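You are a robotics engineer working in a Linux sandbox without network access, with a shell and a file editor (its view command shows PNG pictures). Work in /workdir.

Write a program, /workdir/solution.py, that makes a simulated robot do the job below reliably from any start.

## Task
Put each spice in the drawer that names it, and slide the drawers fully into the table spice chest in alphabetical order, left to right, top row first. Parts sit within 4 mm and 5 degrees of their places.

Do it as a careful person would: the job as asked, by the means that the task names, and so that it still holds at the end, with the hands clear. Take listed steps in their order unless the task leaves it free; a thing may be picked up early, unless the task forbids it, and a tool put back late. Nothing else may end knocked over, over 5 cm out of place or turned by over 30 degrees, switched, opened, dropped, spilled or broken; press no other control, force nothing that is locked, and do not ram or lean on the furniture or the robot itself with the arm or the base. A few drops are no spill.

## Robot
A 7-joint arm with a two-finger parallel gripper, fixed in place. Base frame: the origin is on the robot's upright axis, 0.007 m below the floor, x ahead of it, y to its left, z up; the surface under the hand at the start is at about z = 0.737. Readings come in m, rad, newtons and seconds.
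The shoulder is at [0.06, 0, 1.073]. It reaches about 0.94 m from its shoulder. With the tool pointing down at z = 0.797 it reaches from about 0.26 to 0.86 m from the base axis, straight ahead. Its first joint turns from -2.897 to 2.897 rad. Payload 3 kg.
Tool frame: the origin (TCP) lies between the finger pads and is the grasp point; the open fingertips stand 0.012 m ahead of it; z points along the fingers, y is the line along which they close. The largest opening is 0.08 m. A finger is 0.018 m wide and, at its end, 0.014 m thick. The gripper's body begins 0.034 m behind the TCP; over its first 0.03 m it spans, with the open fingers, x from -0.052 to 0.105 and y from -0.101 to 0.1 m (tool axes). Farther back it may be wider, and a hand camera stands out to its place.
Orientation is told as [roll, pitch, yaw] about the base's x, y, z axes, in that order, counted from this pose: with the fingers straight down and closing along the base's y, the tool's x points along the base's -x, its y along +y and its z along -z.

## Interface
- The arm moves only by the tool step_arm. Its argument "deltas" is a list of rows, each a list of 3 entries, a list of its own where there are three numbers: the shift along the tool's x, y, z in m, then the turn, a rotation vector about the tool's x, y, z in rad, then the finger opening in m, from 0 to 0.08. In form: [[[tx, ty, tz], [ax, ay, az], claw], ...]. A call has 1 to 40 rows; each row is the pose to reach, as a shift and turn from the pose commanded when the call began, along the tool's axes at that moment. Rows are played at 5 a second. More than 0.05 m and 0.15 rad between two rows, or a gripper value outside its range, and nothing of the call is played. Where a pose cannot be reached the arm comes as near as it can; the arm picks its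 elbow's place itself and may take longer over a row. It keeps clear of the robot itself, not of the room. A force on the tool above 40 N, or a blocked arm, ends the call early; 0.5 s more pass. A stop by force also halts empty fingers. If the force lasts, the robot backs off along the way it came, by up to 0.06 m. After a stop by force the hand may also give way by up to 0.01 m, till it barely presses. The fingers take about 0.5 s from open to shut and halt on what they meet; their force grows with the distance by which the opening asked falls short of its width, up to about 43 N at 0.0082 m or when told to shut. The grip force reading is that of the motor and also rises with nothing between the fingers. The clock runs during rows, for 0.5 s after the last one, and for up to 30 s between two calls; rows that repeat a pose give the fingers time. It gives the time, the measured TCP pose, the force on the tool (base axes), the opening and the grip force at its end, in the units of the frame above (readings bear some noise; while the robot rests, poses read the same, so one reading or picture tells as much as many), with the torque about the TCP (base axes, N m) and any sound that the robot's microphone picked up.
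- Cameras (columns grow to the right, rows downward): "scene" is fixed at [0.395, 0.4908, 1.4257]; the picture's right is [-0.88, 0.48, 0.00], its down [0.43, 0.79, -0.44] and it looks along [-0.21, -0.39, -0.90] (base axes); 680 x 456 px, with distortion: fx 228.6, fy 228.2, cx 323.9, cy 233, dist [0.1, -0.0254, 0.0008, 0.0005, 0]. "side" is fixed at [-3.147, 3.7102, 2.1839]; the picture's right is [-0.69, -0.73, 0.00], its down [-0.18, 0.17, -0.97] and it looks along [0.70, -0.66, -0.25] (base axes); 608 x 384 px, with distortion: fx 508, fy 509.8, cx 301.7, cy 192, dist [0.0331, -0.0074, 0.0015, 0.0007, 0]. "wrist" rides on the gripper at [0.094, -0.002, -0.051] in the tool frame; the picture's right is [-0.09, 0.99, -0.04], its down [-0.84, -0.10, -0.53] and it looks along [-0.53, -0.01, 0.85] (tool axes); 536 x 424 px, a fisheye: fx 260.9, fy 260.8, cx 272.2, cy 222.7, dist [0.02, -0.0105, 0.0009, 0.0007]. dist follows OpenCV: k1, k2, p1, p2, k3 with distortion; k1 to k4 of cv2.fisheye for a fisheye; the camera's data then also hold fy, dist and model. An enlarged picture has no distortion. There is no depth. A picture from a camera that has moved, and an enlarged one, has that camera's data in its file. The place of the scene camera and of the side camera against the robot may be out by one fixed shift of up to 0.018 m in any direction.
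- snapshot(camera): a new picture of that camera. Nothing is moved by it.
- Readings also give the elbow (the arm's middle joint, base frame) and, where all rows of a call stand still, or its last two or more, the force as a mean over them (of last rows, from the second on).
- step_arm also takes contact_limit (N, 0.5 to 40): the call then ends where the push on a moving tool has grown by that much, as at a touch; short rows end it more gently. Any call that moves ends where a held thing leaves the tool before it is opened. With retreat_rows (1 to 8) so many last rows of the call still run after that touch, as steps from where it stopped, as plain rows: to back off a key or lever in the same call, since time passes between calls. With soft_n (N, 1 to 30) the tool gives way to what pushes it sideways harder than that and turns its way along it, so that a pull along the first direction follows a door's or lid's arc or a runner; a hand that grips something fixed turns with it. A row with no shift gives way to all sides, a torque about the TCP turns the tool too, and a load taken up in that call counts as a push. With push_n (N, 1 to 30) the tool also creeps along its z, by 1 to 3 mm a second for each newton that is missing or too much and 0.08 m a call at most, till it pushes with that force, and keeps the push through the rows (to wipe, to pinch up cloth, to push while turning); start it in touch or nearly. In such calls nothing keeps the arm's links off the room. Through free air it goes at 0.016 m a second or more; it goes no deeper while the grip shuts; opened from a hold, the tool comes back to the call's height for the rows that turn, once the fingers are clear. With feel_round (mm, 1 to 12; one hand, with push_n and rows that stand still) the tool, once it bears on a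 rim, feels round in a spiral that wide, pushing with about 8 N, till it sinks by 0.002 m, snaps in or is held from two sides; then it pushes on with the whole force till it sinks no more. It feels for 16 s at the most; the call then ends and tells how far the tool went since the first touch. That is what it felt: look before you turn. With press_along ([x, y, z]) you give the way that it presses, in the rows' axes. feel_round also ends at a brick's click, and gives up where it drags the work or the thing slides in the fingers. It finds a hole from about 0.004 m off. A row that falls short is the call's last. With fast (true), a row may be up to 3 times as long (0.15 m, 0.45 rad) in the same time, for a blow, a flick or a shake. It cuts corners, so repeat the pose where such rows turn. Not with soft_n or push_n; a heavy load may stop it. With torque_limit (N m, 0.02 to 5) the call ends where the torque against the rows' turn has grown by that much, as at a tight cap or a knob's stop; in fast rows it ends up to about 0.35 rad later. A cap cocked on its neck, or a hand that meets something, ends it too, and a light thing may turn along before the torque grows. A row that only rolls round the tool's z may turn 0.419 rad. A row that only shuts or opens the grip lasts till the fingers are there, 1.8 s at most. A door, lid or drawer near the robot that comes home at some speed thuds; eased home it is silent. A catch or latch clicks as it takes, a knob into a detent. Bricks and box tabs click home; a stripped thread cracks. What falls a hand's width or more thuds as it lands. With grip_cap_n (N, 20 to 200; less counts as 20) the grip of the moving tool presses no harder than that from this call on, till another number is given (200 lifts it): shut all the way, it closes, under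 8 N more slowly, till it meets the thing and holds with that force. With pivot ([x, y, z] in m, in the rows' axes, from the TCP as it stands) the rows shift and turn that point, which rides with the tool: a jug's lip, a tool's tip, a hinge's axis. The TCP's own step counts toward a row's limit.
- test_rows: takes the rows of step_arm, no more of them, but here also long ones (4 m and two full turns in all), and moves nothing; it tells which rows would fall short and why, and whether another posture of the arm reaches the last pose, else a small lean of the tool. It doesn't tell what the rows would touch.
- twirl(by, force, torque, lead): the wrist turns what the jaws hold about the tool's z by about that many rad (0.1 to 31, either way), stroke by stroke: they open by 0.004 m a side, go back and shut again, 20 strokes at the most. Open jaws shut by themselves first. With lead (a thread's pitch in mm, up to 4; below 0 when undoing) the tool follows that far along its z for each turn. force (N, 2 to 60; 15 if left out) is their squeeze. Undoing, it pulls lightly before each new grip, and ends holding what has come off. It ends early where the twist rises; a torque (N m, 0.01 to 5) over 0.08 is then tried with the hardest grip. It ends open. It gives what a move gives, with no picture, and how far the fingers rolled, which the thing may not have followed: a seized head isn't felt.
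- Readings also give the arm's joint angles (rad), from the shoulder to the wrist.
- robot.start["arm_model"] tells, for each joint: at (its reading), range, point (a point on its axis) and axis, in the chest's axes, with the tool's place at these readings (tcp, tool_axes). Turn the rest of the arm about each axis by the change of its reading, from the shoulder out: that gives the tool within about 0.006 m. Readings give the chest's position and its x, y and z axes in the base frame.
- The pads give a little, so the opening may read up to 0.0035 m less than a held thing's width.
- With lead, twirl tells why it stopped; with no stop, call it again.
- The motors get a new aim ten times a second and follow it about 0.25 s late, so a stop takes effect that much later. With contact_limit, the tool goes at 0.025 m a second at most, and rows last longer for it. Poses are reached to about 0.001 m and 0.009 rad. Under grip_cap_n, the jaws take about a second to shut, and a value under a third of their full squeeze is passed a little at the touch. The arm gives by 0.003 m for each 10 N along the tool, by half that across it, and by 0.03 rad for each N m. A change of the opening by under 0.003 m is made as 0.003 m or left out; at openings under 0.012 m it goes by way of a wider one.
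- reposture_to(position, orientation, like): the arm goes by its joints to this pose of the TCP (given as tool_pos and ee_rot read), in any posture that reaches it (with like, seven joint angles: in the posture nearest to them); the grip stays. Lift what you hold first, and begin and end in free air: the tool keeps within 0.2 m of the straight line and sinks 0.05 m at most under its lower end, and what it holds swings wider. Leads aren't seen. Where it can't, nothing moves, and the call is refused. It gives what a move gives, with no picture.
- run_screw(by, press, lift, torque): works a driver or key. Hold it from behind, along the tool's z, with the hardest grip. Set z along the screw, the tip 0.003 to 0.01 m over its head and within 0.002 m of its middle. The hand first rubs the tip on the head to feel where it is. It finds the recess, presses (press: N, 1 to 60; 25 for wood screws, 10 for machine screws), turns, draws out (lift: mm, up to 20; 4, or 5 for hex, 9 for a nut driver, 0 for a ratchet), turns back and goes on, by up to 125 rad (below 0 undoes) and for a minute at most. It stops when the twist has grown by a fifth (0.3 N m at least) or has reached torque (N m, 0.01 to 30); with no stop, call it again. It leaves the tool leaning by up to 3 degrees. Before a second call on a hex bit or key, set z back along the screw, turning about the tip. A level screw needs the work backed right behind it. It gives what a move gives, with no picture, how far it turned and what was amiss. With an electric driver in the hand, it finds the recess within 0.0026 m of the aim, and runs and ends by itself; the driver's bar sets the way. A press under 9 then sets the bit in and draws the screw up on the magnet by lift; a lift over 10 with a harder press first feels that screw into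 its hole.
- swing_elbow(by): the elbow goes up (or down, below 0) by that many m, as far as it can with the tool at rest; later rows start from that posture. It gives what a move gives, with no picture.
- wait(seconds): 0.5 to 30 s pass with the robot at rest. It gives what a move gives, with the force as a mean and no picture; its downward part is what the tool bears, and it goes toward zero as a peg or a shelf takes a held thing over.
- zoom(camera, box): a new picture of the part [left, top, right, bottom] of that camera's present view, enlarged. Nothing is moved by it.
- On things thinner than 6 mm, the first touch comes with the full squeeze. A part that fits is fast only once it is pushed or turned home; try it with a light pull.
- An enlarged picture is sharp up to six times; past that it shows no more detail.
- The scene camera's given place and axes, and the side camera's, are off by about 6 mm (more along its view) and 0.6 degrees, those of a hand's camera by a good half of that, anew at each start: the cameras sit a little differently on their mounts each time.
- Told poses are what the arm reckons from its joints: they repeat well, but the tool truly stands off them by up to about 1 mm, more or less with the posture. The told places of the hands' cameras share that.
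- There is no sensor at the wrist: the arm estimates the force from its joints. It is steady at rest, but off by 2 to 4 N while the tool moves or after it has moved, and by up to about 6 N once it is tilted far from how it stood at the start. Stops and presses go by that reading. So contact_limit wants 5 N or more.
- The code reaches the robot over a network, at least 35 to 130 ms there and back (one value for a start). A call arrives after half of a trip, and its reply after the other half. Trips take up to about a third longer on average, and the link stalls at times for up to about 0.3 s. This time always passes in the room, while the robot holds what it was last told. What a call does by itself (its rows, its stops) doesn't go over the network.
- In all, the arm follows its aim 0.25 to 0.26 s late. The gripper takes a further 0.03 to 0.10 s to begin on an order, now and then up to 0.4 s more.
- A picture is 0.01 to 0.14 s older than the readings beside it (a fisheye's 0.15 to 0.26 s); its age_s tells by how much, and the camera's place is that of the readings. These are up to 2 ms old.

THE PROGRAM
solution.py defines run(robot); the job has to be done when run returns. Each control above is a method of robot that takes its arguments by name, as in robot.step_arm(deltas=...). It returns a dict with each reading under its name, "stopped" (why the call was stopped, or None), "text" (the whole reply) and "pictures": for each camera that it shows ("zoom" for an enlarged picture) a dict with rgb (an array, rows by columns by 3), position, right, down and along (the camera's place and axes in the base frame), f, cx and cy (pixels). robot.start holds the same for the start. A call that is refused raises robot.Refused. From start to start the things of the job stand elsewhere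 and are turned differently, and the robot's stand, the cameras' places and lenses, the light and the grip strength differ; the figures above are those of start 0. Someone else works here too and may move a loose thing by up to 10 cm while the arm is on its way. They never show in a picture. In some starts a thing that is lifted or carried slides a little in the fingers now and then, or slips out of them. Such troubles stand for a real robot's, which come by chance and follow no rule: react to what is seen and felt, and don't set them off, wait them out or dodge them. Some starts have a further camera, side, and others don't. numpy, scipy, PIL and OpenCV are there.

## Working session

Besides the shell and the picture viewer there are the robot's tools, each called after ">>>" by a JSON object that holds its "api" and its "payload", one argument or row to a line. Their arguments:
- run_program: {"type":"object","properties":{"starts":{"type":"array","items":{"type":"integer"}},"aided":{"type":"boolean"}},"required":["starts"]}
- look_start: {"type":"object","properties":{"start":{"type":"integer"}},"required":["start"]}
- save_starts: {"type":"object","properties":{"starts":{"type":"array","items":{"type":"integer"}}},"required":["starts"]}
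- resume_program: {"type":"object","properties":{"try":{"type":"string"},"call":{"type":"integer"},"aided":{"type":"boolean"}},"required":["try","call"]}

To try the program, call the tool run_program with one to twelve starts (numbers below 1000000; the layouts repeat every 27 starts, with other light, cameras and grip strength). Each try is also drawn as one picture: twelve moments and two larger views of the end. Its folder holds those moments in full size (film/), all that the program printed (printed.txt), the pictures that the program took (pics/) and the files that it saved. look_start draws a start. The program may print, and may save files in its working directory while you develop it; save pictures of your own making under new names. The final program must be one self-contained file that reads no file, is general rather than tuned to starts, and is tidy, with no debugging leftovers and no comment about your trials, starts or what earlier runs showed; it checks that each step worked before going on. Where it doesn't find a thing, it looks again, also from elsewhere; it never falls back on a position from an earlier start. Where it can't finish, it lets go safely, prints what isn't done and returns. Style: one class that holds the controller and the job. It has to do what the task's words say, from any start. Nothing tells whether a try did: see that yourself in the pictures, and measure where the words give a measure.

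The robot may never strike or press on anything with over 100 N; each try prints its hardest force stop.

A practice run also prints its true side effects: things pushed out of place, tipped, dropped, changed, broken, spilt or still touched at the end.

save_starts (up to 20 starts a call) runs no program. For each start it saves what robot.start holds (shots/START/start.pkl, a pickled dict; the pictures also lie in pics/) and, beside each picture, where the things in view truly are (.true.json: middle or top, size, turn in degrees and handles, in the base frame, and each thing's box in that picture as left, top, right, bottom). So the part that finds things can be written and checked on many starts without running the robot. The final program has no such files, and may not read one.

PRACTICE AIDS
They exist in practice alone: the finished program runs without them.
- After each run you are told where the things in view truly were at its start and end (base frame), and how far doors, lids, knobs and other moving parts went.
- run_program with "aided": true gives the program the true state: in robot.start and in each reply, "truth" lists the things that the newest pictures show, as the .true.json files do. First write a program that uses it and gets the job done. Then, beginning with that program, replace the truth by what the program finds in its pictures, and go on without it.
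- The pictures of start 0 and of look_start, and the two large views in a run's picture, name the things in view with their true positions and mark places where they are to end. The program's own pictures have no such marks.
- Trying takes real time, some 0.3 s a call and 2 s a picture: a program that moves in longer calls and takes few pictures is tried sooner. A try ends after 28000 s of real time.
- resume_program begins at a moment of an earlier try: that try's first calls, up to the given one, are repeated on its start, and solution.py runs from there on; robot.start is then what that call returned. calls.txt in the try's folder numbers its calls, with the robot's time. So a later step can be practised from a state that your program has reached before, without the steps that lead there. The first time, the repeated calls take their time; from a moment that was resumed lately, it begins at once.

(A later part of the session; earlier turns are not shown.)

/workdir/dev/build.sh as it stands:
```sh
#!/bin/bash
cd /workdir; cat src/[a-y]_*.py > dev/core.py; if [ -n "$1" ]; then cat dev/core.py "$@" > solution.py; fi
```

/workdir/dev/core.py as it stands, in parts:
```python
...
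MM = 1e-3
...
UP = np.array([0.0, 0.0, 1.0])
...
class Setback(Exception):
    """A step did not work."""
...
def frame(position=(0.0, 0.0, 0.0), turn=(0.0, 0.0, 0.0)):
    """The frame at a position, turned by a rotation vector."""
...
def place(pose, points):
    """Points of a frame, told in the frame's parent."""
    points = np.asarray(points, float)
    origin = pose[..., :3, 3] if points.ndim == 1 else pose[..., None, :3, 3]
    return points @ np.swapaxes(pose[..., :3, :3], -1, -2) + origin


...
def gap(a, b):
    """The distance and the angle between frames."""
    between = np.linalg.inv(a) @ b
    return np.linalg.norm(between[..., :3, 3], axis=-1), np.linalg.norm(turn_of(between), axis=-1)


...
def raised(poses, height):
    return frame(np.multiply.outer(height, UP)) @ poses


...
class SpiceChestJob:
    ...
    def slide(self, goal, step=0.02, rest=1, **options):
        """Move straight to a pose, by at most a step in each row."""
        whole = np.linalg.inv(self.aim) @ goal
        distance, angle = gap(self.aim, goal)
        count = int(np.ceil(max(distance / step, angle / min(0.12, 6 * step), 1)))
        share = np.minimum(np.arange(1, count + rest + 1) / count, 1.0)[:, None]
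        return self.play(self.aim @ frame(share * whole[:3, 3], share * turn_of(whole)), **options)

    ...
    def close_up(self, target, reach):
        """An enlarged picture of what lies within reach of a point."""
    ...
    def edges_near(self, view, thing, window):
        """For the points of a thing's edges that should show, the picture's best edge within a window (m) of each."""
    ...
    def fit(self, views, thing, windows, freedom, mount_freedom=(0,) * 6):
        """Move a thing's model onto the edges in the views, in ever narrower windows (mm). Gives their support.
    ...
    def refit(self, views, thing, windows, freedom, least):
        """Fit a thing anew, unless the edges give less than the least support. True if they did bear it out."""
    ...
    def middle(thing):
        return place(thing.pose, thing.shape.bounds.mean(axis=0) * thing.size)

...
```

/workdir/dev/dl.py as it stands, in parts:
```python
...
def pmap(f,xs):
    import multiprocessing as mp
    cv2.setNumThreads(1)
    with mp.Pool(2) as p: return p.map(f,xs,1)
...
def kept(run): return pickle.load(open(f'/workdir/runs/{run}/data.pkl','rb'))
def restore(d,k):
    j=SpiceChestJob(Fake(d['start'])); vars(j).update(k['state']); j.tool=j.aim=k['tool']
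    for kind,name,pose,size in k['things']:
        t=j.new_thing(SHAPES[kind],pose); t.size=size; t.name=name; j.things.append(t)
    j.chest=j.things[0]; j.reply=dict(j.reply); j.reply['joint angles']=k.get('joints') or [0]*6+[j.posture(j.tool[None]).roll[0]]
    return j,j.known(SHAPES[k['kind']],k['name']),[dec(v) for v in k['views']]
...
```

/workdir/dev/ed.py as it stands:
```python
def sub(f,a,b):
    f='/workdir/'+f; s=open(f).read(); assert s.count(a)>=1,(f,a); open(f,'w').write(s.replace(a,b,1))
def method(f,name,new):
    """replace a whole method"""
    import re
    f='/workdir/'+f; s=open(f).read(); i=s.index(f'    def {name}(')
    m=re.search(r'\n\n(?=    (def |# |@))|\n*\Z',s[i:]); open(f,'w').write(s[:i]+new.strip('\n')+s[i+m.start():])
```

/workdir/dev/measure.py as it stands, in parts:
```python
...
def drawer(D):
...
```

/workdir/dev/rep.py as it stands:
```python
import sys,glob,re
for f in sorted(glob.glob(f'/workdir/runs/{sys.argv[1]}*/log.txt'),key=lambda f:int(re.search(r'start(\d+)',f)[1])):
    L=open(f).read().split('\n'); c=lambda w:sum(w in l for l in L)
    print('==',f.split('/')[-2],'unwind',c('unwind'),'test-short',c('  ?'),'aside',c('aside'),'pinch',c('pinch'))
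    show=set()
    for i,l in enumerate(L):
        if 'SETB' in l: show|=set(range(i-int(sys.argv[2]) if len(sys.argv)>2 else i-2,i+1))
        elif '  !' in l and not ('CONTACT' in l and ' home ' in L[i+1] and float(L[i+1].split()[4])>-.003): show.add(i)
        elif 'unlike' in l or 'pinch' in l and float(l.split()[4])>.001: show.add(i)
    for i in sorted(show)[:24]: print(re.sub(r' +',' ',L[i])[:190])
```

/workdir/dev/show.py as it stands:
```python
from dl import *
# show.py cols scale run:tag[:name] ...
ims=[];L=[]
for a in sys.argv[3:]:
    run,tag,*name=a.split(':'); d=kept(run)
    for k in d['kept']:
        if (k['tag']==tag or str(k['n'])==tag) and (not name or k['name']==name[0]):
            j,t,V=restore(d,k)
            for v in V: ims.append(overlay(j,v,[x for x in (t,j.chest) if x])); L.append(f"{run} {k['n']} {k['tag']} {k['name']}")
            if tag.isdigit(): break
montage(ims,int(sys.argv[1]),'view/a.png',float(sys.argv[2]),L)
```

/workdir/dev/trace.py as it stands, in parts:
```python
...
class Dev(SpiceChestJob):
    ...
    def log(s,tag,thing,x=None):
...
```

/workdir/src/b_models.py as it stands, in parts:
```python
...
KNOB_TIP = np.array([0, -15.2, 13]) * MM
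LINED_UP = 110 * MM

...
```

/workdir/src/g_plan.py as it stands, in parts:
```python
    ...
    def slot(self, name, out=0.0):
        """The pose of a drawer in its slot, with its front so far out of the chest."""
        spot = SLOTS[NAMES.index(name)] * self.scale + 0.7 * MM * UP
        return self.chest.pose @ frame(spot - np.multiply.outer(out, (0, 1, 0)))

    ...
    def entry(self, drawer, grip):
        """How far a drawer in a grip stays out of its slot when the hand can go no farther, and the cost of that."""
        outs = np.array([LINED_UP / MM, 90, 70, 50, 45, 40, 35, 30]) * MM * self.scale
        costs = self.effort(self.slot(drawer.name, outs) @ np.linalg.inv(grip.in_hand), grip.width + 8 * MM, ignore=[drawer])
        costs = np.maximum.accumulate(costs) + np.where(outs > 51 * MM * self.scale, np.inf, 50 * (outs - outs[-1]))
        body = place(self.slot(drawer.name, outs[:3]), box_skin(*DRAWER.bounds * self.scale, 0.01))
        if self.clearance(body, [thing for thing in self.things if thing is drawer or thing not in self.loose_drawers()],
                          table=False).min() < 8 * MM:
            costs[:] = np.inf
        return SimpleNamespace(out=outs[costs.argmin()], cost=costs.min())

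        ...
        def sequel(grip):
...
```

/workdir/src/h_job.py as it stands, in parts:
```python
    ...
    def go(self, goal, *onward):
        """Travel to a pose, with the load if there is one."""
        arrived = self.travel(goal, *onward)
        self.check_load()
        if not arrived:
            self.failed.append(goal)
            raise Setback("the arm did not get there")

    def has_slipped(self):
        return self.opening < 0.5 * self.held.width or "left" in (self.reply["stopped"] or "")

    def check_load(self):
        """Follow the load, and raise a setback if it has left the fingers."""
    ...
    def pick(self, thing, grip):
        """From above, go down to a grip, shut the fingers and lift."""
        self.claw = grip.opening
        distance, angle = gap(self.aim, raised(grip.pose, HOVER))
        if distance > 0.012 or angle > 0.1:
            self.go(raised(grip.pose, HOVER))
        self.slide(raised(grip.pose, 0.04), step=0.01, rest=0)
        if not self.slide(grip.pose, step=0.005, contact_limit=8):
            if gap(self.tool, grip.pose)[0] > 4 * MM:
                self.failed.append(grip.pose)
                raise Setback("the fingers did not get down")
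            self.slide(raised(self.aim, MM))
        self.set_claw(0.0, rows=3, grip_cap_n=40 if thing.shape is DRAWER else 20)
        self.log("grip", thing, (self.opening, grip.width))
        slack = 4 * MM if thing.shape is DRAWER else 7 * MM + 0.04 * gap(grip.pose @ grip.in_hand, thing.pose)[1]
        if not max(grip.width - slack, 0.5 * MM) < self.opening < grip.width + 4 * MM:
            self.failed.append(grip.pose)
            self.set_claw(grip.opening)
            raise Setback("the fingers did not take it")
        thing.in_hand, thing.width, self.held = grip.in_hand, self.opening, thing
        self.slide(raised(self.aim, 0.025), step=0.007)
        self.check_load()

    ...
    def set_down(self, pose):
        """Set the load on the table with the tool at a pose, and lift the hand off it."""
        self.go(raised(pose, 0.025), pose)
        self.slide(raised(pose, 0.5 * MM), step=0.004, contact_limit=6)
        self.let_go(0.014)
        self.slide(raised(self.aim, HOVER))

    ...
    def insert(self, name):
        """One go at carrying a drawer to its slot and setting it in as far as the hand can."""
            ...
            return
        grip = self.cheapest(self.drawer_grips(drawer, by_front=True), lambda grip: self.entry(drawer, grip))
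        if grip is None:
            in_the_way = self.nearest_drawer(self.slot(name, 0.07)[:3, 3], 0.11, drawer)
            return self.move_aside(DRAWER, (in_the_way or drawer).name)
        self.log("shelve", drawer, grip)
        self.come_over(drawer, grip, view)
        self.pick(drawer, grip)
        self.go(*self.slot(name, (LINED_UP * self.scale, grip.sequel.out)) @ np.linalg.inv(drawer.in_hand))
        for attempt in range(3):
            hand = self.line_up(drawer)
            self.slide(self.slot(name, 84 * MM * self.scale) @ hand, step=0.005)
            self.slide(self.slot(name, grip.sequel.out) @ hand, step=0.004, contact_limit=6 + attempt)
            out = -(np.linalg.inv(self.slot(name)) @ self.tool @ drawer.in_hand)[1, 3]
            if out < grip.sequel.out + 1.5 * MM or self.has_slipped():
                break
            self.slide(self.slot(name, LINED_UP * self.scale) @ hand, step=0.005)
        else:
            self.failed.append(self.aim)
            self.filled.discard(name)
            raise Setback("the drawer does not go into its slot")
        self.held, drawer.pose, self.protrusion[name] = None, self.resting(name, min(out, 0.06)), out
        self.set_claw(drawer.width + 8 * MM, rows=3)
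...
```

>>> {"api": "run_program", "payload": {
  "starts": [2,9,10,13,14,15],
  "aided": true
}}

```text
start 2: the program ran to its end; ended at 898 s after 544 calls; force stops 0; side effects: none; picture: runs/016_start2/film.png
truly, at the start (base frame, m): chilli spice drawer middle [0.791, 0.395, 0.75], turned -160.0 degrees; dried chilli middle [0.8, 0.202, 0.751], turned -158.0 degrees; cinnamon spice drawer middle [0.439, -0.316, 0.75], turned -164.0 degrees; cinnamon bundle middle [0.711, -0.339, 0.753], turned -171.0 degrees; garlic spice drawer middle [0.535, 0.252, 0.75], turned -168.0 degrees; small garlic bulb middle [0.804, -0.218, 0.746], turned -178.0 degrees; ginger spice drawer middle [0.539, -0.176, 0.75], turned -94.0 degrees; ginger root middle [0.517, 0.084, 0.741], turned 97.0 degrees; nutmeg spice drawer middle [0.533, 0.0, 0.75], turned 142.0 degrees; large nutmeg middle [0.603, 0.399, 0.743], turned -141.0 degrees; turmeric spice drawer middle [0.543, -0.491, 0.75], turned 162.0 degrees; turmeric finger middle [0.568, -0.117, 0.74], turned -131.0 degrees
truly, at the end (base frame, m): chilli spice drawer middle [0.675, -0.04, 0.827], turned -44.0 degrees; cinnamon spice drawer middle [0.718, -0.081, 0.827], turned -44.0 degrees; garlic spice drawer middle [0.76, -0.121, 0.827], turned -44.0 degrees; ginger spice drawer middle [0.676, -0.041, 0.784], turned -44.0 degrees; nutmeg spice drawer middle [0.718, -0.081, 0.784], turned -44.0 degrees; turmeric spice drawer middle [0.759, -0.12, 0.784], turned -44.0 degrees; table spice chest middle [0.725, -0.073, 0.795], turned -44.0 degrees
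chilli: it slipped out of the fingers
cpu 116

start 9: the program ran to its end; ended at 845 s after 504 calls; force stops 0; side effects: none; picture: runs/016_start9/film.png
truly, at the start (base frame, m): chilli spice drawer middle [0.555, -0.047, 0.754], turned 87.0 degrees; dried chilli middle [0.775, 0.337, 0.754], turned -124.0 degrees; cinnamon spice drawer middle [0.565, -0.251, 0.754], turned 78.0 degrees; cinnamon bundle middle [0.74, -0.236, 0.756], turned -49.0 degrees; garlic spice drawer middle [0.38, 0.204, 0.754], turned -5.0 degrees; small garlic bulb middle [0.613, 0.022, 0.749], turned -56.0 degrees; ginger spice drawer middle [0.517, 0.048, 0.754], turned 49.0 degrees; ginger root middle [0.677, 0.454, 0.744], turned -111.0 degrees; nutmeg spice drawer middle [0.535, -0.14, 0.754], turned 83.0 degrees; large nutmeg middle [0.514, 0.503, 0.746], turned 82.0 degrees; turmeric spice drawer middle [0.568, 0.337, 0.754], turned -132.0 degrees; turmeric finger middle [0.774, -0.094, 0.743], turned -19.0 degrees; beech spice board middle [0.695, -0.206, 0.741], turned -73.0 degrees
truly, at the end (base frame, m): chilli spice drawer middle [0.673, 0.104, 0.833], turned -69.0 degrees; cinnamon spice drawer middle [0.694, 0.047, 0.833], turned -69.0 degrees; garlic spice drawer middle [0.715, -0.007, 0.833], turned -69.0 degrees; ginger spice drawer middle [0.673, 0.102, 0.788], turned -69.0 degrees; nutmeg spice drawer middle [0.694, 0.048, 0.788], turned -69.0 degrees; turmeric spice drawer middle [0.715, -0.007, 0.788], turned -69.0 degrees; table spice chest middle [0.704, 0.052, 0.8], turned -69.0 degrees
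cpu 116

start 10: the program ran to its end; ended at 887 s after 524 calls; force stops 0; side effects: none; picture: runs/016_start10/film.png
truly, at the start (base frame, m): chilli spice drawer middle [0.539, 0.131, 0.74], turned -164.0 degrees; dried chilli middle [0.759, 0.342, 0.74], turned 70.0 degrees; cinnamon spice drawer middle [0.487, 0.41, 0.74], turned -143.0 degrees; cinnamon bundle middle [0.643, -0.401, 0.732], turned 103.0 degrees; garlic spice drawer middle [0.596, 0.261, 0.74], turned -131.0 degrees; small garlic bulb middle [0.924, -0.15, 0.746], turned 39.0 degrees; ginger spice drawer middle [0.745, -0.208, 0.74], turned -102.0 degrees; ginger root middle [0.877, 0.291, 0.73], turned 55.0 degrees; nutmeg spice drawer middle [0.654, -0.022, 0.74], turned -25.0 degrees; large nutmeg middle [0.694, 0.165, 0.732], turned 180.0 degrees; turmeric spice drawer middle [0.507, -0.01, 0.74], turned 99.0 degrees; turmeric finger middle [0.665, -0.13, 0.73], turned 76.0 degrees
truly, at the end (base frame, m): chilli spice drawer middle [0.764, 0.104, 0.815], turned -63.0 degrees; cinnamon spice drawer middle [0.79, 0.055, 0.815], turned -63.0 degrees; garlic spice drawer middle [0.816, 0.005, 0.815], turned -63.0 degrees; ginger spice drawer middle [0.764, 0.105, 0.772], turned -63.0 degrees; nutmeg spice drawer middle [0.789, 0.056, 0.772], turned -63.0 degrees; turmeric spice drawer middle [0.816, 0.005, 0.772], turned -63.0 degrees; table spice chest middle [0.799, 0.06, 0.784], turned -63.0 degrees
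nutmeg: the drawer does not go into its slot
cpu 92

start 13: the program ran to its end; ended at 823 s after 477 calls; force stops 0; side effects: none; picture: runs/016_start13/film.png
truly, at the start (base frame, m): chilli spice drawer middle [0.508, -0.276, 0.745], turned -23.0 degrees; dried chilli middle [0.764, 0.382, 0.746], turned 131.0 degrees; cinnamon spice drawer middle [0.553, 0.539, 0.745], turned -110.0 degrees; cinnamon bundle middle [0.797, 0.021, 0.736], turned 67.0 degrees; garlic spice drawer middle [0.564, 0.025, 0.745], turned -162.0 degrees; small garlic bulb middle [0.648, -0.29, 0.741], turned -128.0 degrees; ginger spice drawer middle [0.484, 0.135, 0.745], turned -124.0 degrees; ginger root middle [0.597, 0.319, 0.736], turned -58.0 degrees; nutmeg spice drawer middle [0.558, 0.451, 0.745], turned -139.0 degrees; large nutmeg middle [0.49, 0.209, 0.737], turned -66.0 degrees; turmeric spice drawer middle [0.458, -0.051, 0.745], turned -48.0 degrees; turmeric finger middle [0.612, 0.094, 0.735], turned 167.0 degrees
truly, at the end (base frame, m): chilli spice drawer middle [0.652, 0.183, 0.818], turned -46.0 degrees; cinnamon spice drawer middle [0.69, 0.144, 0.818], turned -46.0 degrees; garlic spice drawer middle [0.728, 0.106, 0.818], turned -46.0 degrees; ginger spice drawer middle [0.652, 0.184, 0.776], turned -46.0 degrees; nutmeg spice drawer middle [0.69, 0.144, 0.776], turned -46.0 degrees; turmeric spice drawer middle [0.728, 0.106, 0.776], turned -46.0 degrees; table spice chest middle [0.697, 0.152, 0.787], turned -46.0 degrees
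cpu 122

start 14: the program ran to its end; ended at 913 s after 575 calls; force stops 0; side effects: none; picture: runs/016_start14/film.png
truly, at the start (base frame, m): chilli spice drawer middle [0.488, -0.154, 0.751], turned -95.0 degrees; dried chilli middle [0.738, 0.333, 0.75], turned -174.0 degrees; cinnamon spice drawer middle [0.571, -0.063, 0.751], turned -150.0 degrees; cinnamon bundle middle [0.516, -0.253, 0.743], turned 147.0 degrees; garlic spice drawer middle [0.74, 0.531, 0.751], turned -99.0 degrees; small garlic bulb middle [0.46, 0.047, 0.746], turned -132.0 degrees; ginger spice drawer middle [0.704, -0.35, 0.751], turned 157.0 degrees; ginger root middle [0.744, 0.257, 0.751], turned 58.0 degrees; nutmeg spice drawer middle [0.582, 0.256, 0.751], turned 83.0 degrees; large nutmeg middle [0.553, 0.178, 0.743], turned -13.0 degrees; turmeric spice drawer middle [0.4, 0.311, 0.751], turned -56.0 degrees; turmeric finger middle [0.777, -0.169, 0.741], turned -104.0 degrees
truly, at the end (base frame, m): chilli spice drawer middle [0.723, 0.142, 0.824], turned -128.0 degrees; cinnamon spice drawer middle [0.69, 0.099, 0.824], turned -128.0 degrees; garlic spice drawer middle [0.656, 0.055, 0.824], turned -128.0 degrees; ginger spice drawer middle [0.723, 0.142, 0.782], turned -128.0 degrees; nutmeg spice drawer middle [0.69, 0.099, 0.782], turned -128.0 degrees; turmeric spice drawer middle [0.656, 0.055, 0.782], turned -128.0 degrees; table spice chest middle [0.697, 0.092, 0.793], turned -128.0 degrees; oak spice board middle [0.721, 0.303, 0.739], turned -55.0 degrees
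garlic: the drawer sits askew in the fingers
cpu 138

start 15: the program ran to its end; ended at 773 s after 481 calls; force stops 0; side effects: none; picture: runs/016_start15/film.png
truly, at the start (base frame, m): chilli spice drawer middle [0.422, 0.326, 0.74], turned 129.0 degrees; dried chilli middle [0.803, 0.284, 0.739], turned 165.0 degrees; cinnamon spice drawer middle [0.508, -0.095, 0.74], turned 174.0 degrees; cinnamon bundle middle [0.895, -0.166, 0.742], turned 119.0 degrees; garlic spice drawer middle [0.573, -0.266, 0.74], turned -77.0 degrees; small garlic bulb middle [0.896, -0.094, 0.736], turned 46.0 degrees; ginger spice drawer middle [0.406, -0.283, 0.74], turned -87.0 degrees; ginger root middle [0.572, 0.143, 0.73], turned 21.0 degrees; nutmeg spice drawer middle [0.638, 0.118, 0.74], turned -23.0 degrees; large nutmeg middle [0.517, 0.037, 0.732], turned -6.0 degrees; turmeric spice drawer middle [0.633, 0.248, 0.74], turned -35.0 degrees; turmeric finger middle [0.586, -0.057, 0.73], turned -93.0 degrees; table spice chest middle [0.738, 0.004, 0.785], turned -123.0 degrees
truly, at the end (base frame, m): chilli spice drawer middle [0.76, 0.057, 0.816], turned -123.0 degrees; cinnamon spice drawer middle [0.73, 0.011, 0.816], turned -123.0 degrees; garlic spice drawer middle [0.698, -0.038, 0.816], turned -123.0 degrees; ginger spice drawer middle [0.761, 0.058, 0.773], turned -123.0 degrees; nutmeg spice drawer middle [0.729, 0.01, 0.773], turned -123.0 degrees; turmeric spice drawer middle [0.698, -0.037, 0.773], turned -123.0 degrees; table spice chest middle [0.738, 0.004, 0.785], turned -123.0 degrees
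cinnamon: the spice lies otherwise than it seemed
cpu 90
```

```bash
cd /workdir && python dev/rep.py 016 6
```

```text
== 016_start2 unwind 1 test-short 2 aside 2 pinch 0
258 shelve chilli D cost0.8+0.5 lean0.30 q7 -0.0 r0.55 w49 out31 err[-1.6 -0.3 1.3] yaw0.1 tilt0.1/0 age0 
261 hover chilli D 0.6832 err[-0.5 -0.7 1.3] yaw-0.1 tilt0.1/0 age0 
264 grip chilli D [0.0486, 0.0487] err[-0.5 -0.7 1.3] yaw-0.1 tilt0.1/0 age0 
266 ? row 19, 20 (row 19: joint 5, 6 at its end (1 is at the shoulder); short by 0.037 m and 0.017 rad; another postur [ 0.3 0.6 0.4 2.2 -1.2 0.1 0.9]
267 ? row 20, 21 (row 20: joint 5, 6 at its end (1 is at the shoulder); short by 0.037 m and 0.017 rad; another postur [ 0.3 0.6 0.4 2.2 -1.2 0.1 0.9]
269 ! step_arm stopped in row 8: the held thing left the tool 0.0 [] [-2. 2.5 -0.2] [ 0.65 0.39 0.25 2.73 0.34 -0.29 -0.34]
269 SETBACK it slipped out of the fingers
== 016_start9 unwind 7 test-short 0 aside 1 pinch 0
153 unlike [ 0.22 -0.03 0.31 2.3 0. 1.04 -2.55] [-0.094, -0.035, 0.625, 2.297, 0.012, 1.045, -2.56]
369 ! step_arm stopped in row 8: CONTACT 0.05 [] [-0.1 -1.7 0.7] [ 0.84 0.46 -0.25 2.47 0.46 0.25 0.12]
== 016_start10 unwind 2 test-short 0 aside 1 pinch 0
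412 refit nutmeg D 0.871 err[-0.9 0.7 -0.8] yaw-0.5 tilt0.1/0 age0 
415 ! step_arm None 0.0478 ['out of reach, approached as far as the arm can: row 10 (row 10: joint 5, 6 at its end (1 is at the shoulder); short by 0.006 m and 0.017 rad)'] [-1.4 0.6 -0.2] [
417 refit nutmeg D 0.8732 err[-0.5 0.9 -0.6] yaw-0.7 tilt0.3/0 age0 
420 ! step_arm None 0.0478 ['out of reach, approached as far as the arm can: row 10 (row 10: joint 5, 6 at its end (1 is at the shoulder); short by 0.005 m and 0.017 rad)'] [-2. -0.9 0.6] [-
422 refit nutmeg D 0.8696 err[-0.2 0.7 0.2] yaw-0.5 tilt0.1/0 age0 
425 ! step_arm None 0.0478 ['out of reach, approached as far as the arm can: row 11 (row 11: joint 5, 6 at its end (1 is at the shoulder); short by 0.006 m and 0.017 rad)'] [-1.1 -2.3 0.5] [
426 SETBACK the drawer does not go into its slot
== 016_start13 unwind 6 test-short 0 aside 0 pinch 0
265 unlike [ 0.21 0.04 0. 2.37 0.7 0.66 -1.11] [0.374, 0.037, -0.161, 2.372, 0.702, 0.665, -1.11]
384 unlike [-0.27 0.02 0.34 2.3 -1.17 0.45 -2.18] [-0.463, 0.026, 0.527, 2.299, -1.178, 0.456, -2.182]
== 016_start14 unwind 3 test-short 0 aside 2 pinch 2
370 refit cinnamon D 0.8075 err[-0.2 -0.2 1. ] yaw0.2 tilt0.0/0 age0 
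370 slots None {'chi': (0.4), 'cin': (0.9)} err[-1.6 1.9 0.2] yaw0.2 tilt0.0/0 age0 
374 shelve garlic D cost2.0+0.8 lean0.50 q7 -1.9 r0.85 w46 out30 err[-0.2 0.9 0. ] yaw-0.2 tilt0.0/0 age0 
378 hover garlic D 0.7188 err[-0.4 0.5 0. ] yaw-0.2 tilt0.0/0 age0 
381 grip garlic D [0.0465, 0.0463] err[-0.4 0.5 0. ] yaw-0.2 tilt0.0/0 age0 
385 refit garlic D 0.2782 err[-0.9 9.8 23.9] yaw0.3 tilt0.1/1 age0 
385 SETBACK the drawer sits askew in the fingers
389 ! step_arm stopped in row 2: CONTACT 0.0453 [] [ 0.1 0.2 -0.3] [ 0.82 0.89 -1.09 2.54 -0.9 -0.52 -1.42]
== 016_start15 unwind 2 test-short 0 aside 1 pinch 0
100 grip chilli [0.0149, 0.0176] err[ 0.3 -3.4 3.7] yaw0.4 tilt4.3/9 age0 
104 refit chilli D 0.9713 err[-0.2 0.2 0.4] yaw-0.2 tilt0.0/0 age0 
106 release chilli None err[-0.2 -3.8 3.5] yaw0.6 tilt4.5/9 age0 
111 inside None [0.8802, 0.0, 0.0081] err[ 0.3 -4.1 2.5] yaw0.3 tilt0.0/9 age0 
115 fill cinnamon cost3.7+2.0 lean0.40 q7 -0.9 r0.84 w21 out0 err[-4.4 0.5 0.7] yaw-0.1 tilt0.0/0 age0 
118 hover cinnamon 0.4471 err[-3.5 -0.2 -2. ] yaw4.5 tilt9.6/0 age0 
118 SETBACK the spice lies otherwise than it seemed
```

```bash
cd /workdir && grep -n "" runs/016_start10/log.txt | sed -n '/:40[0-9] /,/:45[0-9] /p' | cut -c1-330; echo; sed -n '/^374 /,/^430 /p' runs/016_start14/log.txt | cut -c1-220 | head -30; cd dev; python show.py 2 1 016_start14:385; cp view/a.png ../view/a.png 2>/dev/null; ls ../view | head -3
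```

```text
112:402 shelve nutmeg D cost0.8+1.7 lean0.40 q7 -3.1 r0.50 w48 out41 err[-0.2  0.1 -0.1] yaw-0.2 tilt0.1/0 age0 
113:405 hover nutmeg D 0.7799 err[-0.1  0.6 -0.1] yaw-0.2 tilt0.1/0 age0 
114:408 grip nutmeg D [0.0478, 0.0477] err[-1.   0.1 -0.1] yaw-0.2 tilt0.1/0 age0 
115:412 refit nutmeg D 0.871 err[-0.9  0.7 -0.8] yaw-0.5 tilt0.1/0 age0 
116:415   ! step_arm None 0.0478 ['out of reach, approached as far as the arm can: row 10 (row 10: joint 5, 6 at its end (1 is at the shoulder); short by 0.006 m and 0.017 rad)'] [-1.4  0.6 -0.2] [-0.11  1.03  0.07  1.21 -2.86 -0.57 -0.78]
117:417 refit nutmeg D 0.8732 err[-0.5  0.9 -0.6] yaw-0.7 tilt0.3/0 age0 
118:420   ! step_arm None 0.0478 ['out of reach, approached as far as the arm can: row 10 (row 10: joint 5, 6 at its end (1 is at the shoulder); short by 0.005 m and 0.017 rad)'] [-2.  -0.9  0.6] [-0.11  1.03  0.06  1.21 -2.86 -0.57 -0.77]
119:422 refit nutmeg D 0.8696 err[-0.2  0.7  0.2] yaw-0.5 tilt0.1/0 age0 
120:425   ! step_arm None 0.0478 ['out of reach, approached as far as the arm can: row 11 (row 11: joint 5, 6 at its end (1 is at the shoulder); short by 0.006 m and 0.017 rad)'] [-1.1 -2.3  0.5] [-0.1   1.03  0.06  1.2  -2.84 -0.57 -0.78]
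121:426 SETBACK the drawer does not go into its slot
122:433   unwind [-0.4  0.5 -0.2  2.1 -2.3 -0.2 -0.9]
123:439 inside None  [0.8723, 0.0087, 0.0222] err[-0.1  0.6  1.7] yaw176.1 tilt0.2/0 age0 
124:445 refit None  0.7556 err[-0.3  1.1 -0.9] yaw0.4 tilt0.0/0 age0 
125:445 refit chilli D 0.7619 err[-0.8  0.5  0.3] yaw0.4 tilt0.0/0 age0 
126:445 refit cinnamon D 0.8058 err[-0.  -0.2  0.5] yaw0.4 tilt0.0/0 age0 
127:445 refit garlic D 0.7742 err[-0.7  0.1  0.3] yaw0.4 tilt0.0/0 age0 
128:445 refit ginger D 0.9138 err[-0.6 -0.   0.3] yaw0.4 tilt0.0/0 age0 
129:445 slots None  {'chi': (0.2), 'cin': (0.3), 'gar': (-0.2), 'gin': (0.2)} err[-0.3  1.1 -0.9] yaw0.4 tilt0.0/0 age0 
130:449 shelve nutmeg D cost0.8+2.0 lean0.40 q7 -0.0 r0.51 w48 out51 err[-0.1 -0.6  1.1] yaw-0.1 tilt0.2/0 age0 
131:452 hover nutmeg D 0.4919 err[-0.5 -2.1  1.1] yaw-0.3 tilt0.2/0 age0 

374 shelve garlic D cost2.0+0.8 lean0.50 q7 -1.9 r0.85 w46 out30 err[-0.2  0.9  0. ] yaw-0.2 tilt0.0/0 age0 
378 hover garlic D 0.7188 err[-0.4  0.5  0. ] yaw-0.2 tilt0.0/0 age0 
381 grip garlic D [0.0465, 0.0463] err[-0.4  0.5  0. ] yaw-0.2 tilt0.0/0 age0 
385 refit garlic D 0.2782 err[-0.9  9.8 23.9] yaw0.3 tilt0.1/1 age0 
385 SETBACK the drawer sits askew in the fingers
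389   ! step_arm stopped in row 2: CONTACT 0.0453 [] [ 0.1  0.2 -0.3] [ 0.82  0.89 -1.09  2.54 -0.9  -0.52 -1.42]
392   unwind [ 0.9  0.6 -1.2  2.6 -1.  -0.3 -1.5]
401 refit None  0.7309 err[-1.3  1.4  0.2] yaw0.2 tilt0.0/0 age0 
401 refit chilli D 0.8798 err[-0.9  0.4  0.7] yaw0.2 tilt0.0/0 age0 
401 refit cinnamon D 0.8474 err[-0.5  0.2  0.6] yaw0.2 tilt0.0/0 age0 
401 slots None  {'chi': (0.1), 'cin': (-0.0)} err[-1.3  1.4  0.2] yaw0.2 tilt0.0/0 age0 
419 inside None  [0.7241, 0.0, 0.0083] err[-1.2 -0.2  0.1] yaw-177.3 tilt0.0/0 age0 
425 refit None  0.7343 err[-1.3  1.2  0.2] yaw0.1 tilt0.0/0 age0 
425 refit chilli D 0.8841 err[-0.8  0.2  0.7] yaw0.1 tilt0.0/0 age0 
425 refit cinnamon D 0.862 err[-0.4 -0.1  0.6] yaw0.1 tilt0.0/0 age0 
425 slots None  {'chi': (0.2), 'cin': (0.1)} err[-1.3  1.2  0.2] yaw0.1 tilt0.0/0 age0 
429 shelve garlic D cost0.8+0.6 lean0.20 q7 0.5 r0.47 w46 out30 err[0.2 0.2 0. ] yaw0.4 tilt0.0/0 age0 
432 hover garlic D 0.714 err[-0.5  0.2  0. ] yaw0.4 tilt0.0/0 age0 
435 grip garlic D [0.0465, 0.0463] err[-0.5  0.2  0. ] yaw1.4 tilt0.0/0 age0 
439 refit garlic D 0.8675 err[-1.1  0.6  0.7] yaw0.9 tilt0.3/0 age0 
439 refit None  0.637 err[-1.4  2.   0.5] yaw0.0 tilt0.0/0 age0 
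443 in garlic D 0.0297 err[-0.1  0.6  0.7] yaw0.0 tilt0.0/0 age0 [0.8 0.3 0.6]
450 refit None  0.7208 err[-1.3  1.3  0.5] yaw0.2 tilt0.0/0 age0 
450 refit chilli D 0.8703 err[-0.9  0.3  0.8] yaw0.2 tilt0.0/0 age0 
450 refit cinnamon D 0.8087 err[-0.4 -0.   0.8] yaw0.2 tilt0.0/0 age0 
450 refit garlic D 0.8394 err[-0.8  0.3  0.3] yaw0.2 tilt0.0/0 age0 
450 slots None  {'chi': (0.2), 'cin': (0.2), 'gar': (29.6)} err[-1.3  1.3  0.5] yaw0.2 tilt0.0/0 age0 
454 home garlic D -0.0011 err[ -1.7 -29.6   0.3] yaw0.2 tilt0.0/0 age0 [-3.2  2.7  0. ]
461 refit None  0.7324 err[-1.3  1.   0.5] yaw0.3 tilt0.0/0 age0 
461 refit chilli D 0.8634 err[-1.   0.3  0.7] yaw0.3 tilt0.0/0 age0 
a.png
b.png
c.png
```

```bash
cd /workdir && python dev/show.py 2 1 016_start14:385 016_start14:439; ls runs/016_start14/pics | sed -n '95,125p' | tr '\n' ' '; sed -n '378,395p' runs/016_start14/calls.txt | cut -c1-200
```

```text
183_zoom.json 183_zoom.png 187_zoom.json 187_zoom.png 188_wrist.json 188_wrist.png 191_zoom.json 191_zoom.png 200_zoom.json 200_zoom.png 208_zoom.json 208_zoom.png 224_zoom.json 224_zoom.png 225_wrist.json 225_wrist.png 233_zoom.json 233_zoom.png 241_zoom.json 241_zoom.png 249_zoom.json 249_zoom.png 252_zoom.json 252_zoom.png 253_wrist.json 253_wrist.png 256_zoom.json 256_zoom.png 265_zoom.json 265_zoom.png 272_zoom.json 378 617.8 s zoom
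379 618.8 s step_arm
380 621.4 s step_arm
381 623.2 s step_arm
382 624.8 s step_arm
383 625.0 s test_rows
384 631.4 s step_arm
385 631.4 s zoom
386 632.9 s step_arm
387 633.1 s test_rows
388 637.5 s step_arm
389 638.5 s step_arm
390 639.8 s step_arm
391 641.4 s step_arm
392 642.8 s reposture_to
393 644.1 s reposture_to
394 645.3 s reposture_to
395 646.5 s reposture_to
```

View /workdir/view/a.png

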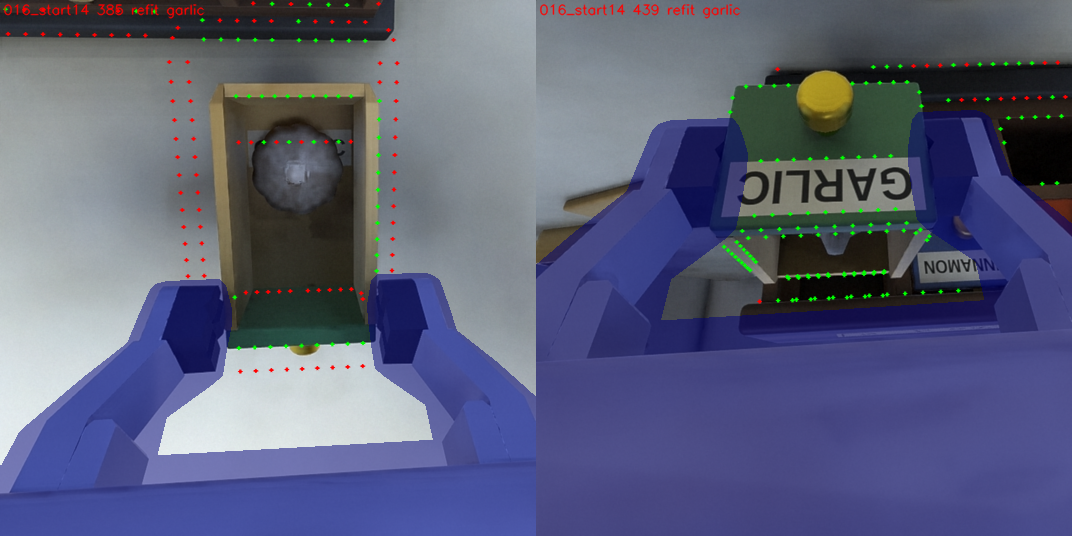

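```bash
cd /workdir && cat > /tmp/e.py <<'EOF'
import sys; sys.path.insert(0,'dev')
from ed import *
method('src/h_job.py','line_up','''
    def measure_hold(self, drawer, view):
        """Measure how a held drawer sits in the fingers; it may have slid along them or downward."""
        expected, fits = drawer.pose, []
        slides = [*product((0,), (0, -3 * MM, 3 * MM), (0, -3 * MM, 3 * MM)),
                  *(distance * way for distance in np.arange(6, 31, 3) * MM for way in (drawer.in_hand[2, :3], -UP))]
        for slid in slides:
            drawer.pose = expected @ frame(slid)
            score = self.fit([view], drawer, (2, 1.5, 1, 0.7), (MM, 2 * MM, 2 * MM))
            fits.append((score - min(10 * gap(expected, drawer.pose)[0], 0.08), drawer.pose))
        score, drawer.pose = max(fits, key=lambda fit: fit[0])
        self.log("refit", drawer, score)
        if score < 0.55:
            raise Setback("the drawer sits askew in the fingers")
        drawer.in_hand = np.linalg.inv(self.tool) @ drawer.pose

    def line_up(self, drawer):
        """Bring a held drawer exactly in front of its slot. Gives the tool's pose in the drawer's frame."""
        self.check_load()
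        view = self.close_up(self.middle(drawer), 0.06)
        self.measure_hold(drawer, view)
        if place(np.linalg.inv(drawer.pose), view.told[:3, 3])[1] < 0:
            edges = self.edges_near(view, self.chest, 3 * MM)
            if edges and edges.support.mean() < 0.5:
                raise Setback("the chest is not where it was")
            self.refit([view], self.chest, (3, 2, 1.5, 1, 0.7), (2 * MM, 2 * MM, 0.5 * MM, 0, 0, 0.01), 0.6)
        hand = np.linalg.inv(drawer.in_hand)
        self.slide(self.slot(drawer.name, LINED_UP * self.scale) @ hand, step=0.005)
        return hand
''')
sub('src/h_job.py','self.go(*self.slot(name, (LINED_UP * self.scale, grip.sequel.out)) @ np.linalg.inv(drawer.in_hand))',
 'outs = np.linspace(LINED_UP * self.scale, grip.sequel.out, 6)\n        self.go(*self.slot(name, outs) @ np.linalg.inv(drawer.in_hand))')
sub('src/h_job.py','if out < grip.sequel.out + 1.5 * MM or self.has_slipped():','if out < (LODGED + 2 * MM) * self.scale or self.has_slipped():')
sub('src/g_plan.py','outs > 51 * MM * self.scale','outs > LODGED * self.scale')
sub('src/b_models.py','LINED_UP = 110 * MM','# How far a drawer stands out of the chest when it is lined up with its slot, and at most when it stays in it.\nLINED_UP = 110 * MM\nLODGED = 51 * MM')
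sub('src/h_job.py','self.go(raised(pose, 0.025), pose)','self.go(raised(pose, 0.03), pose)')
sub('src/h_job.py','self.slide(raised(self.aim, 0.025), step=0.007)','self.slide(raised(self.aim, 0.03), step=0.007)')
EOF
python /tmp/e.py && dev/build.sh dev/trace.py && cat > dev/t_hand.py <<'EOF'
from dl import *
np.set_printoptions(precision=1)
def one(run):
    d=kept(run); K=d['kept']; out=[]
    for i,k in enumerate(K):
        if k['tag']=='grip' and k['kind']=='drawer' and i+1<len(K) and K[i+1]['tag']=='refit' and K[i+1]['kind']=='drawer' and K[i+1]['views']:
            hand=np.linalg.inv(k['tool'])@k['pose']; k2=K[i+1]
            j,t,V=restore(d,k2); nom=j.tool@hand; tr=k2['truth'][f"{k['name']} spice drawer"]
            if tr['n']!=k2['n']: continue
            row=[place(np.linalg.inv(nom),V[0].told[:3,3])[2]*1000*np.sign(place(np.linalg.inv(nom),V[0].told[:3,3])[1])]
            err=lambda:(j.middle(t)-tr['centre'])@t.pose[:3,:3]*1000
            sc=[]; j.log=lambda tag,th,s: sc.append(s)
            for off in (0,.008,.02):
                t.in_hand=frame((0,0,-off))@hand; t.pose=j.tool@t.in_hand
                try: j.measure_hold(t,V[0])
                except Setback: pass
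                row+=[sc[-1]*10,*err()]
            out.append(row+[tr['tilt']])
    return out
R=pmap(one,sys.argv[1:]); A=np.array(sum(R,[]))
for s in (-1,1):
    B=A[A[:,0]*s>0]; print(len(B)); print(np.percentile(B,[0,10,50,90,100],axis=0))
for r,x in zip(sys.argv[1:],R):
    for row in x:
        if np.abs(row[2:5]).max()>1.5 or row[-1]>1 or np.abs(row[6:9]).max()>1.5 or row[1]<6.2: print(r,np.array(row))
EOF
cd dev && time python t_hand.py $(cd ../runs; ls -d 015_* 016_*)
```

```text
30
[[-71.5   7.1  -1.2  -4.7  -0.8   6.5  -1.2  -1.6  -0.8   6.5  -1.2  -1.6  -0.8   0. ]
 [-61.7   7.6  -0.7  -1.   -0.4   7.2  -0.9  -0.8  -0.6   7.1  -0.9  -0.8  -0.6   0. ]
 [-53.4   8.4  -0.2   0.    0.    7.7  -0.2   0.1   0.    7.7  -0.2   0.1   0.    0. ]
 [-30.6   8.9   0.3   0.7   0.7   8.2   0.2   0.8   0.6   8.2   0.2   0.8   0.6   0. ]
 [-30.2   9.1   0.8   1.    1.5   8.4   0.8   1.    1.1   8.4   0.8   1.1   1.1   0. ]]
40
[[ 86.7   4.   -1.6  -1.1  -1.4   6.1  -1.2  -1.1  -1.4   3.6  -1.2  -1.1  -1.4   0. ]
 [ 92.5   7.5  -0.8  -0.7  -0.9   7.   -0.8  -0.7  -0.9   6.8  -0.8  -0.7  -0.9   0. ]
 [104.4   8.3  -0.1  -0.   -0.4   7.6  -0.1  -0.   -0.4   7.6  -0.   -0.   -0.4   0. ]
 [112.9   8.8   0.6   0.6   0.    8.1   0.6   0.5   0.    8.1   0.6   0.6   0.    0.1]
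 [119.3   9.2   1.1   5.6   8.2   8.5   1.1   1.4   0.3   8.5   1.1  10.3  15.4   1. ]]
016_start10 [-30.6   7.1  -0.1  -4.7   1.5   6.5  -0.9  -1.6   0.6   6.5  -0.9  -1.6   0.6   0. ]
016_start14 [106.    4.   -1.6   5.6   8.2   7.1  -0.2   0.4   0.    3.6   0.5  10.3  15.4   1. ]
016_start9 [-46.6   7.3   0.4  -2.2   0.    7.1   0.1  -0.8  -0.6   7.1   0.1  -0.8  -0.6   0. ]
real	0m41.627s
user	1m18.519s
sys	0m0.295s
```

```bash
cd /workdir/dev && cat > t5.py <<'EOF'
from dl import *
np.set_printoptions(precision=1)
for run in sys.argv[1:]:
    d=kept(run); K=d['kept']
    for i,k in enumerate(K):
        if k['tag']=='grip' and k['kind']=='drawer' and i+1<len(K) and K[i+1]['tag']=='refit' and K[i+1]['kind']=='drawer' and K[i+1]['views']:
            k2=K[i+1]; n=f"{k['name']} spice drawer"
            a=place(np.linalg.inv(k['tool']),k['truth'][n]['centre']); b=place(np.linalg.inv(k2['tool']),k2['truth'][n]['centre'])
            if np.linalg.norm(a-b)>.0018 and k2['truth'][n]['n']==k2['n'] and k2['n']-k['n']<12: print(run,k['name'],k['n'],k2['n'],(b-a)*1000,'down in tool',-k2['tool'][2,:3]*10)
EOF
python t5.py $(cd ../runs; ls -d 014_* 015_* 016_*)
```

```text
014_start1 cinnamon 233 237 [ 1.4 -1.4  0.2] down in tool [1.9 0.  9.8]
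014_start1 ginger 296 299 [-1.7 -0.2 -1.3] down in tool [-3.9 -0.1  9.2]
014_start1 nutmeg 326 330 [-2.6  0.1 -1.1] down in tool [-3.9  0.   9.2]
014_start4 cinnamon 233 236 [ 1.1  1.7 -0.1] down in tool [-2.   0.1  9.8]
014_start4 garlic 262 266 [2.  0.8 0. ] down in tool [-3.   0.   9.6]
014_start4 turmeric 371 375 [1.1 2.2 0. ] down in tool [-4.8  0.   8.8]
015_start4 cinnamon 284 288 [ 1.   1.6 -0.2] down in tool [-2.  -0.   9.8]
015_start4 garlic 321 326 [ 1.6  1.1 -0.2] down in tool [-3.  -0.   9.6]
016_start14 garlic 381 385 [-16.1   0.2  19.2] down in tool [-4.8  0.   8.8]
```

```bash
cd /workdir && cat > /tmp/e.py <<'EOF'
import sys; sys.path.insert(0,'dev')
from ed import *
method('src/h_job.py','measure_hold','''
    def measure_hold(self, drawer, view):
        """Measure how a held drawer sits in the fingers; it may have slid between them."""
        expected, fits = drawer.pose, []
        for slid in product((0,), np.arange(-6, 7, 3) * MM, np.arange(-27, 4, 3) * MM):
            drawer.pose = expected @ frame(slid)
            score = self.fit([view], drawer, (2, 1.5, 1, 0.7), (MM, 2 * MM, 2 * MM))
            fits.append((score - min(15 * gap(expected, drawer.pose)[0], 0.1), drawer.pose))
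        score, drawer.pose = max(fits, key=lambda fit: fit[0])
        self.log("refit", drawer, score)
        if score < 0.55:
            raise Setback("the drawer sits askew in the fingers")
        drawer.in_hand = np.linalg.inv(self.tool) @ drawer.pose
''')
EOF
python /tmp/e.py && dev/build.sh dev/trace.py && sed -i 's/for off in (0,.008,.02)/for off in (0,.004)/' dev/t_hand.py && cd dev && time python t_hand.py $(cd ../runs; ls -d 015_* 016_*)
```

```text
30
[[-71.5   7.   -1.2  -3.   -0.8   6.4  -1.2  -5.9  -0.9   0. ]
 [-61.7   7.7  -0.7  -1.   -0.5   7.3  -0.7  -0.9  -0.6   0. ]
 [-53.4   8.4  -0.2  -0.    0.    7.8  -0.2   0.1   0.1   0. ]
 [-30.6   8.8   0.3   0.8   0.7   8.3   0.3   0.8   0.8   0. ]
 [-30.2   9.1   0.8   1.2   1.1   8.6   0.8   1.2   1.8   0. ]]
40
[[ 86.7   6.9  -1.2  -1.1  -1.4   6.3  -1.2  -1.1  -1.3   0. ]
 [ 92.5   7.5  -0.8  -0.7  -0.9   7.   -0.8  -0.7  -0.9   0. ]
 [104.4   8.3  -0.1  -0.   -0.4   7.7  -0.1  -0.   -0.4   0. ]
 [112.9   8.8   0.6   0.5   0.    8.3   0.6   0.5   0.    0.1]
 [119.3   9.2   1.1   1.4   0.3   8.6   1.1   1.4   0.3   1. ]]
016_start10 [-30.6   7.   -0.5  -3.    1.    6.4   0.2  -5.9   1.8   0. ]
016_start9 [-46.6   7.4   0.6  -2.6   0.1   7.2   0.7  -2.7   0.1   0. ]
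real	1m0.474s
user	1m53.653s
sys	0m0.291s
```

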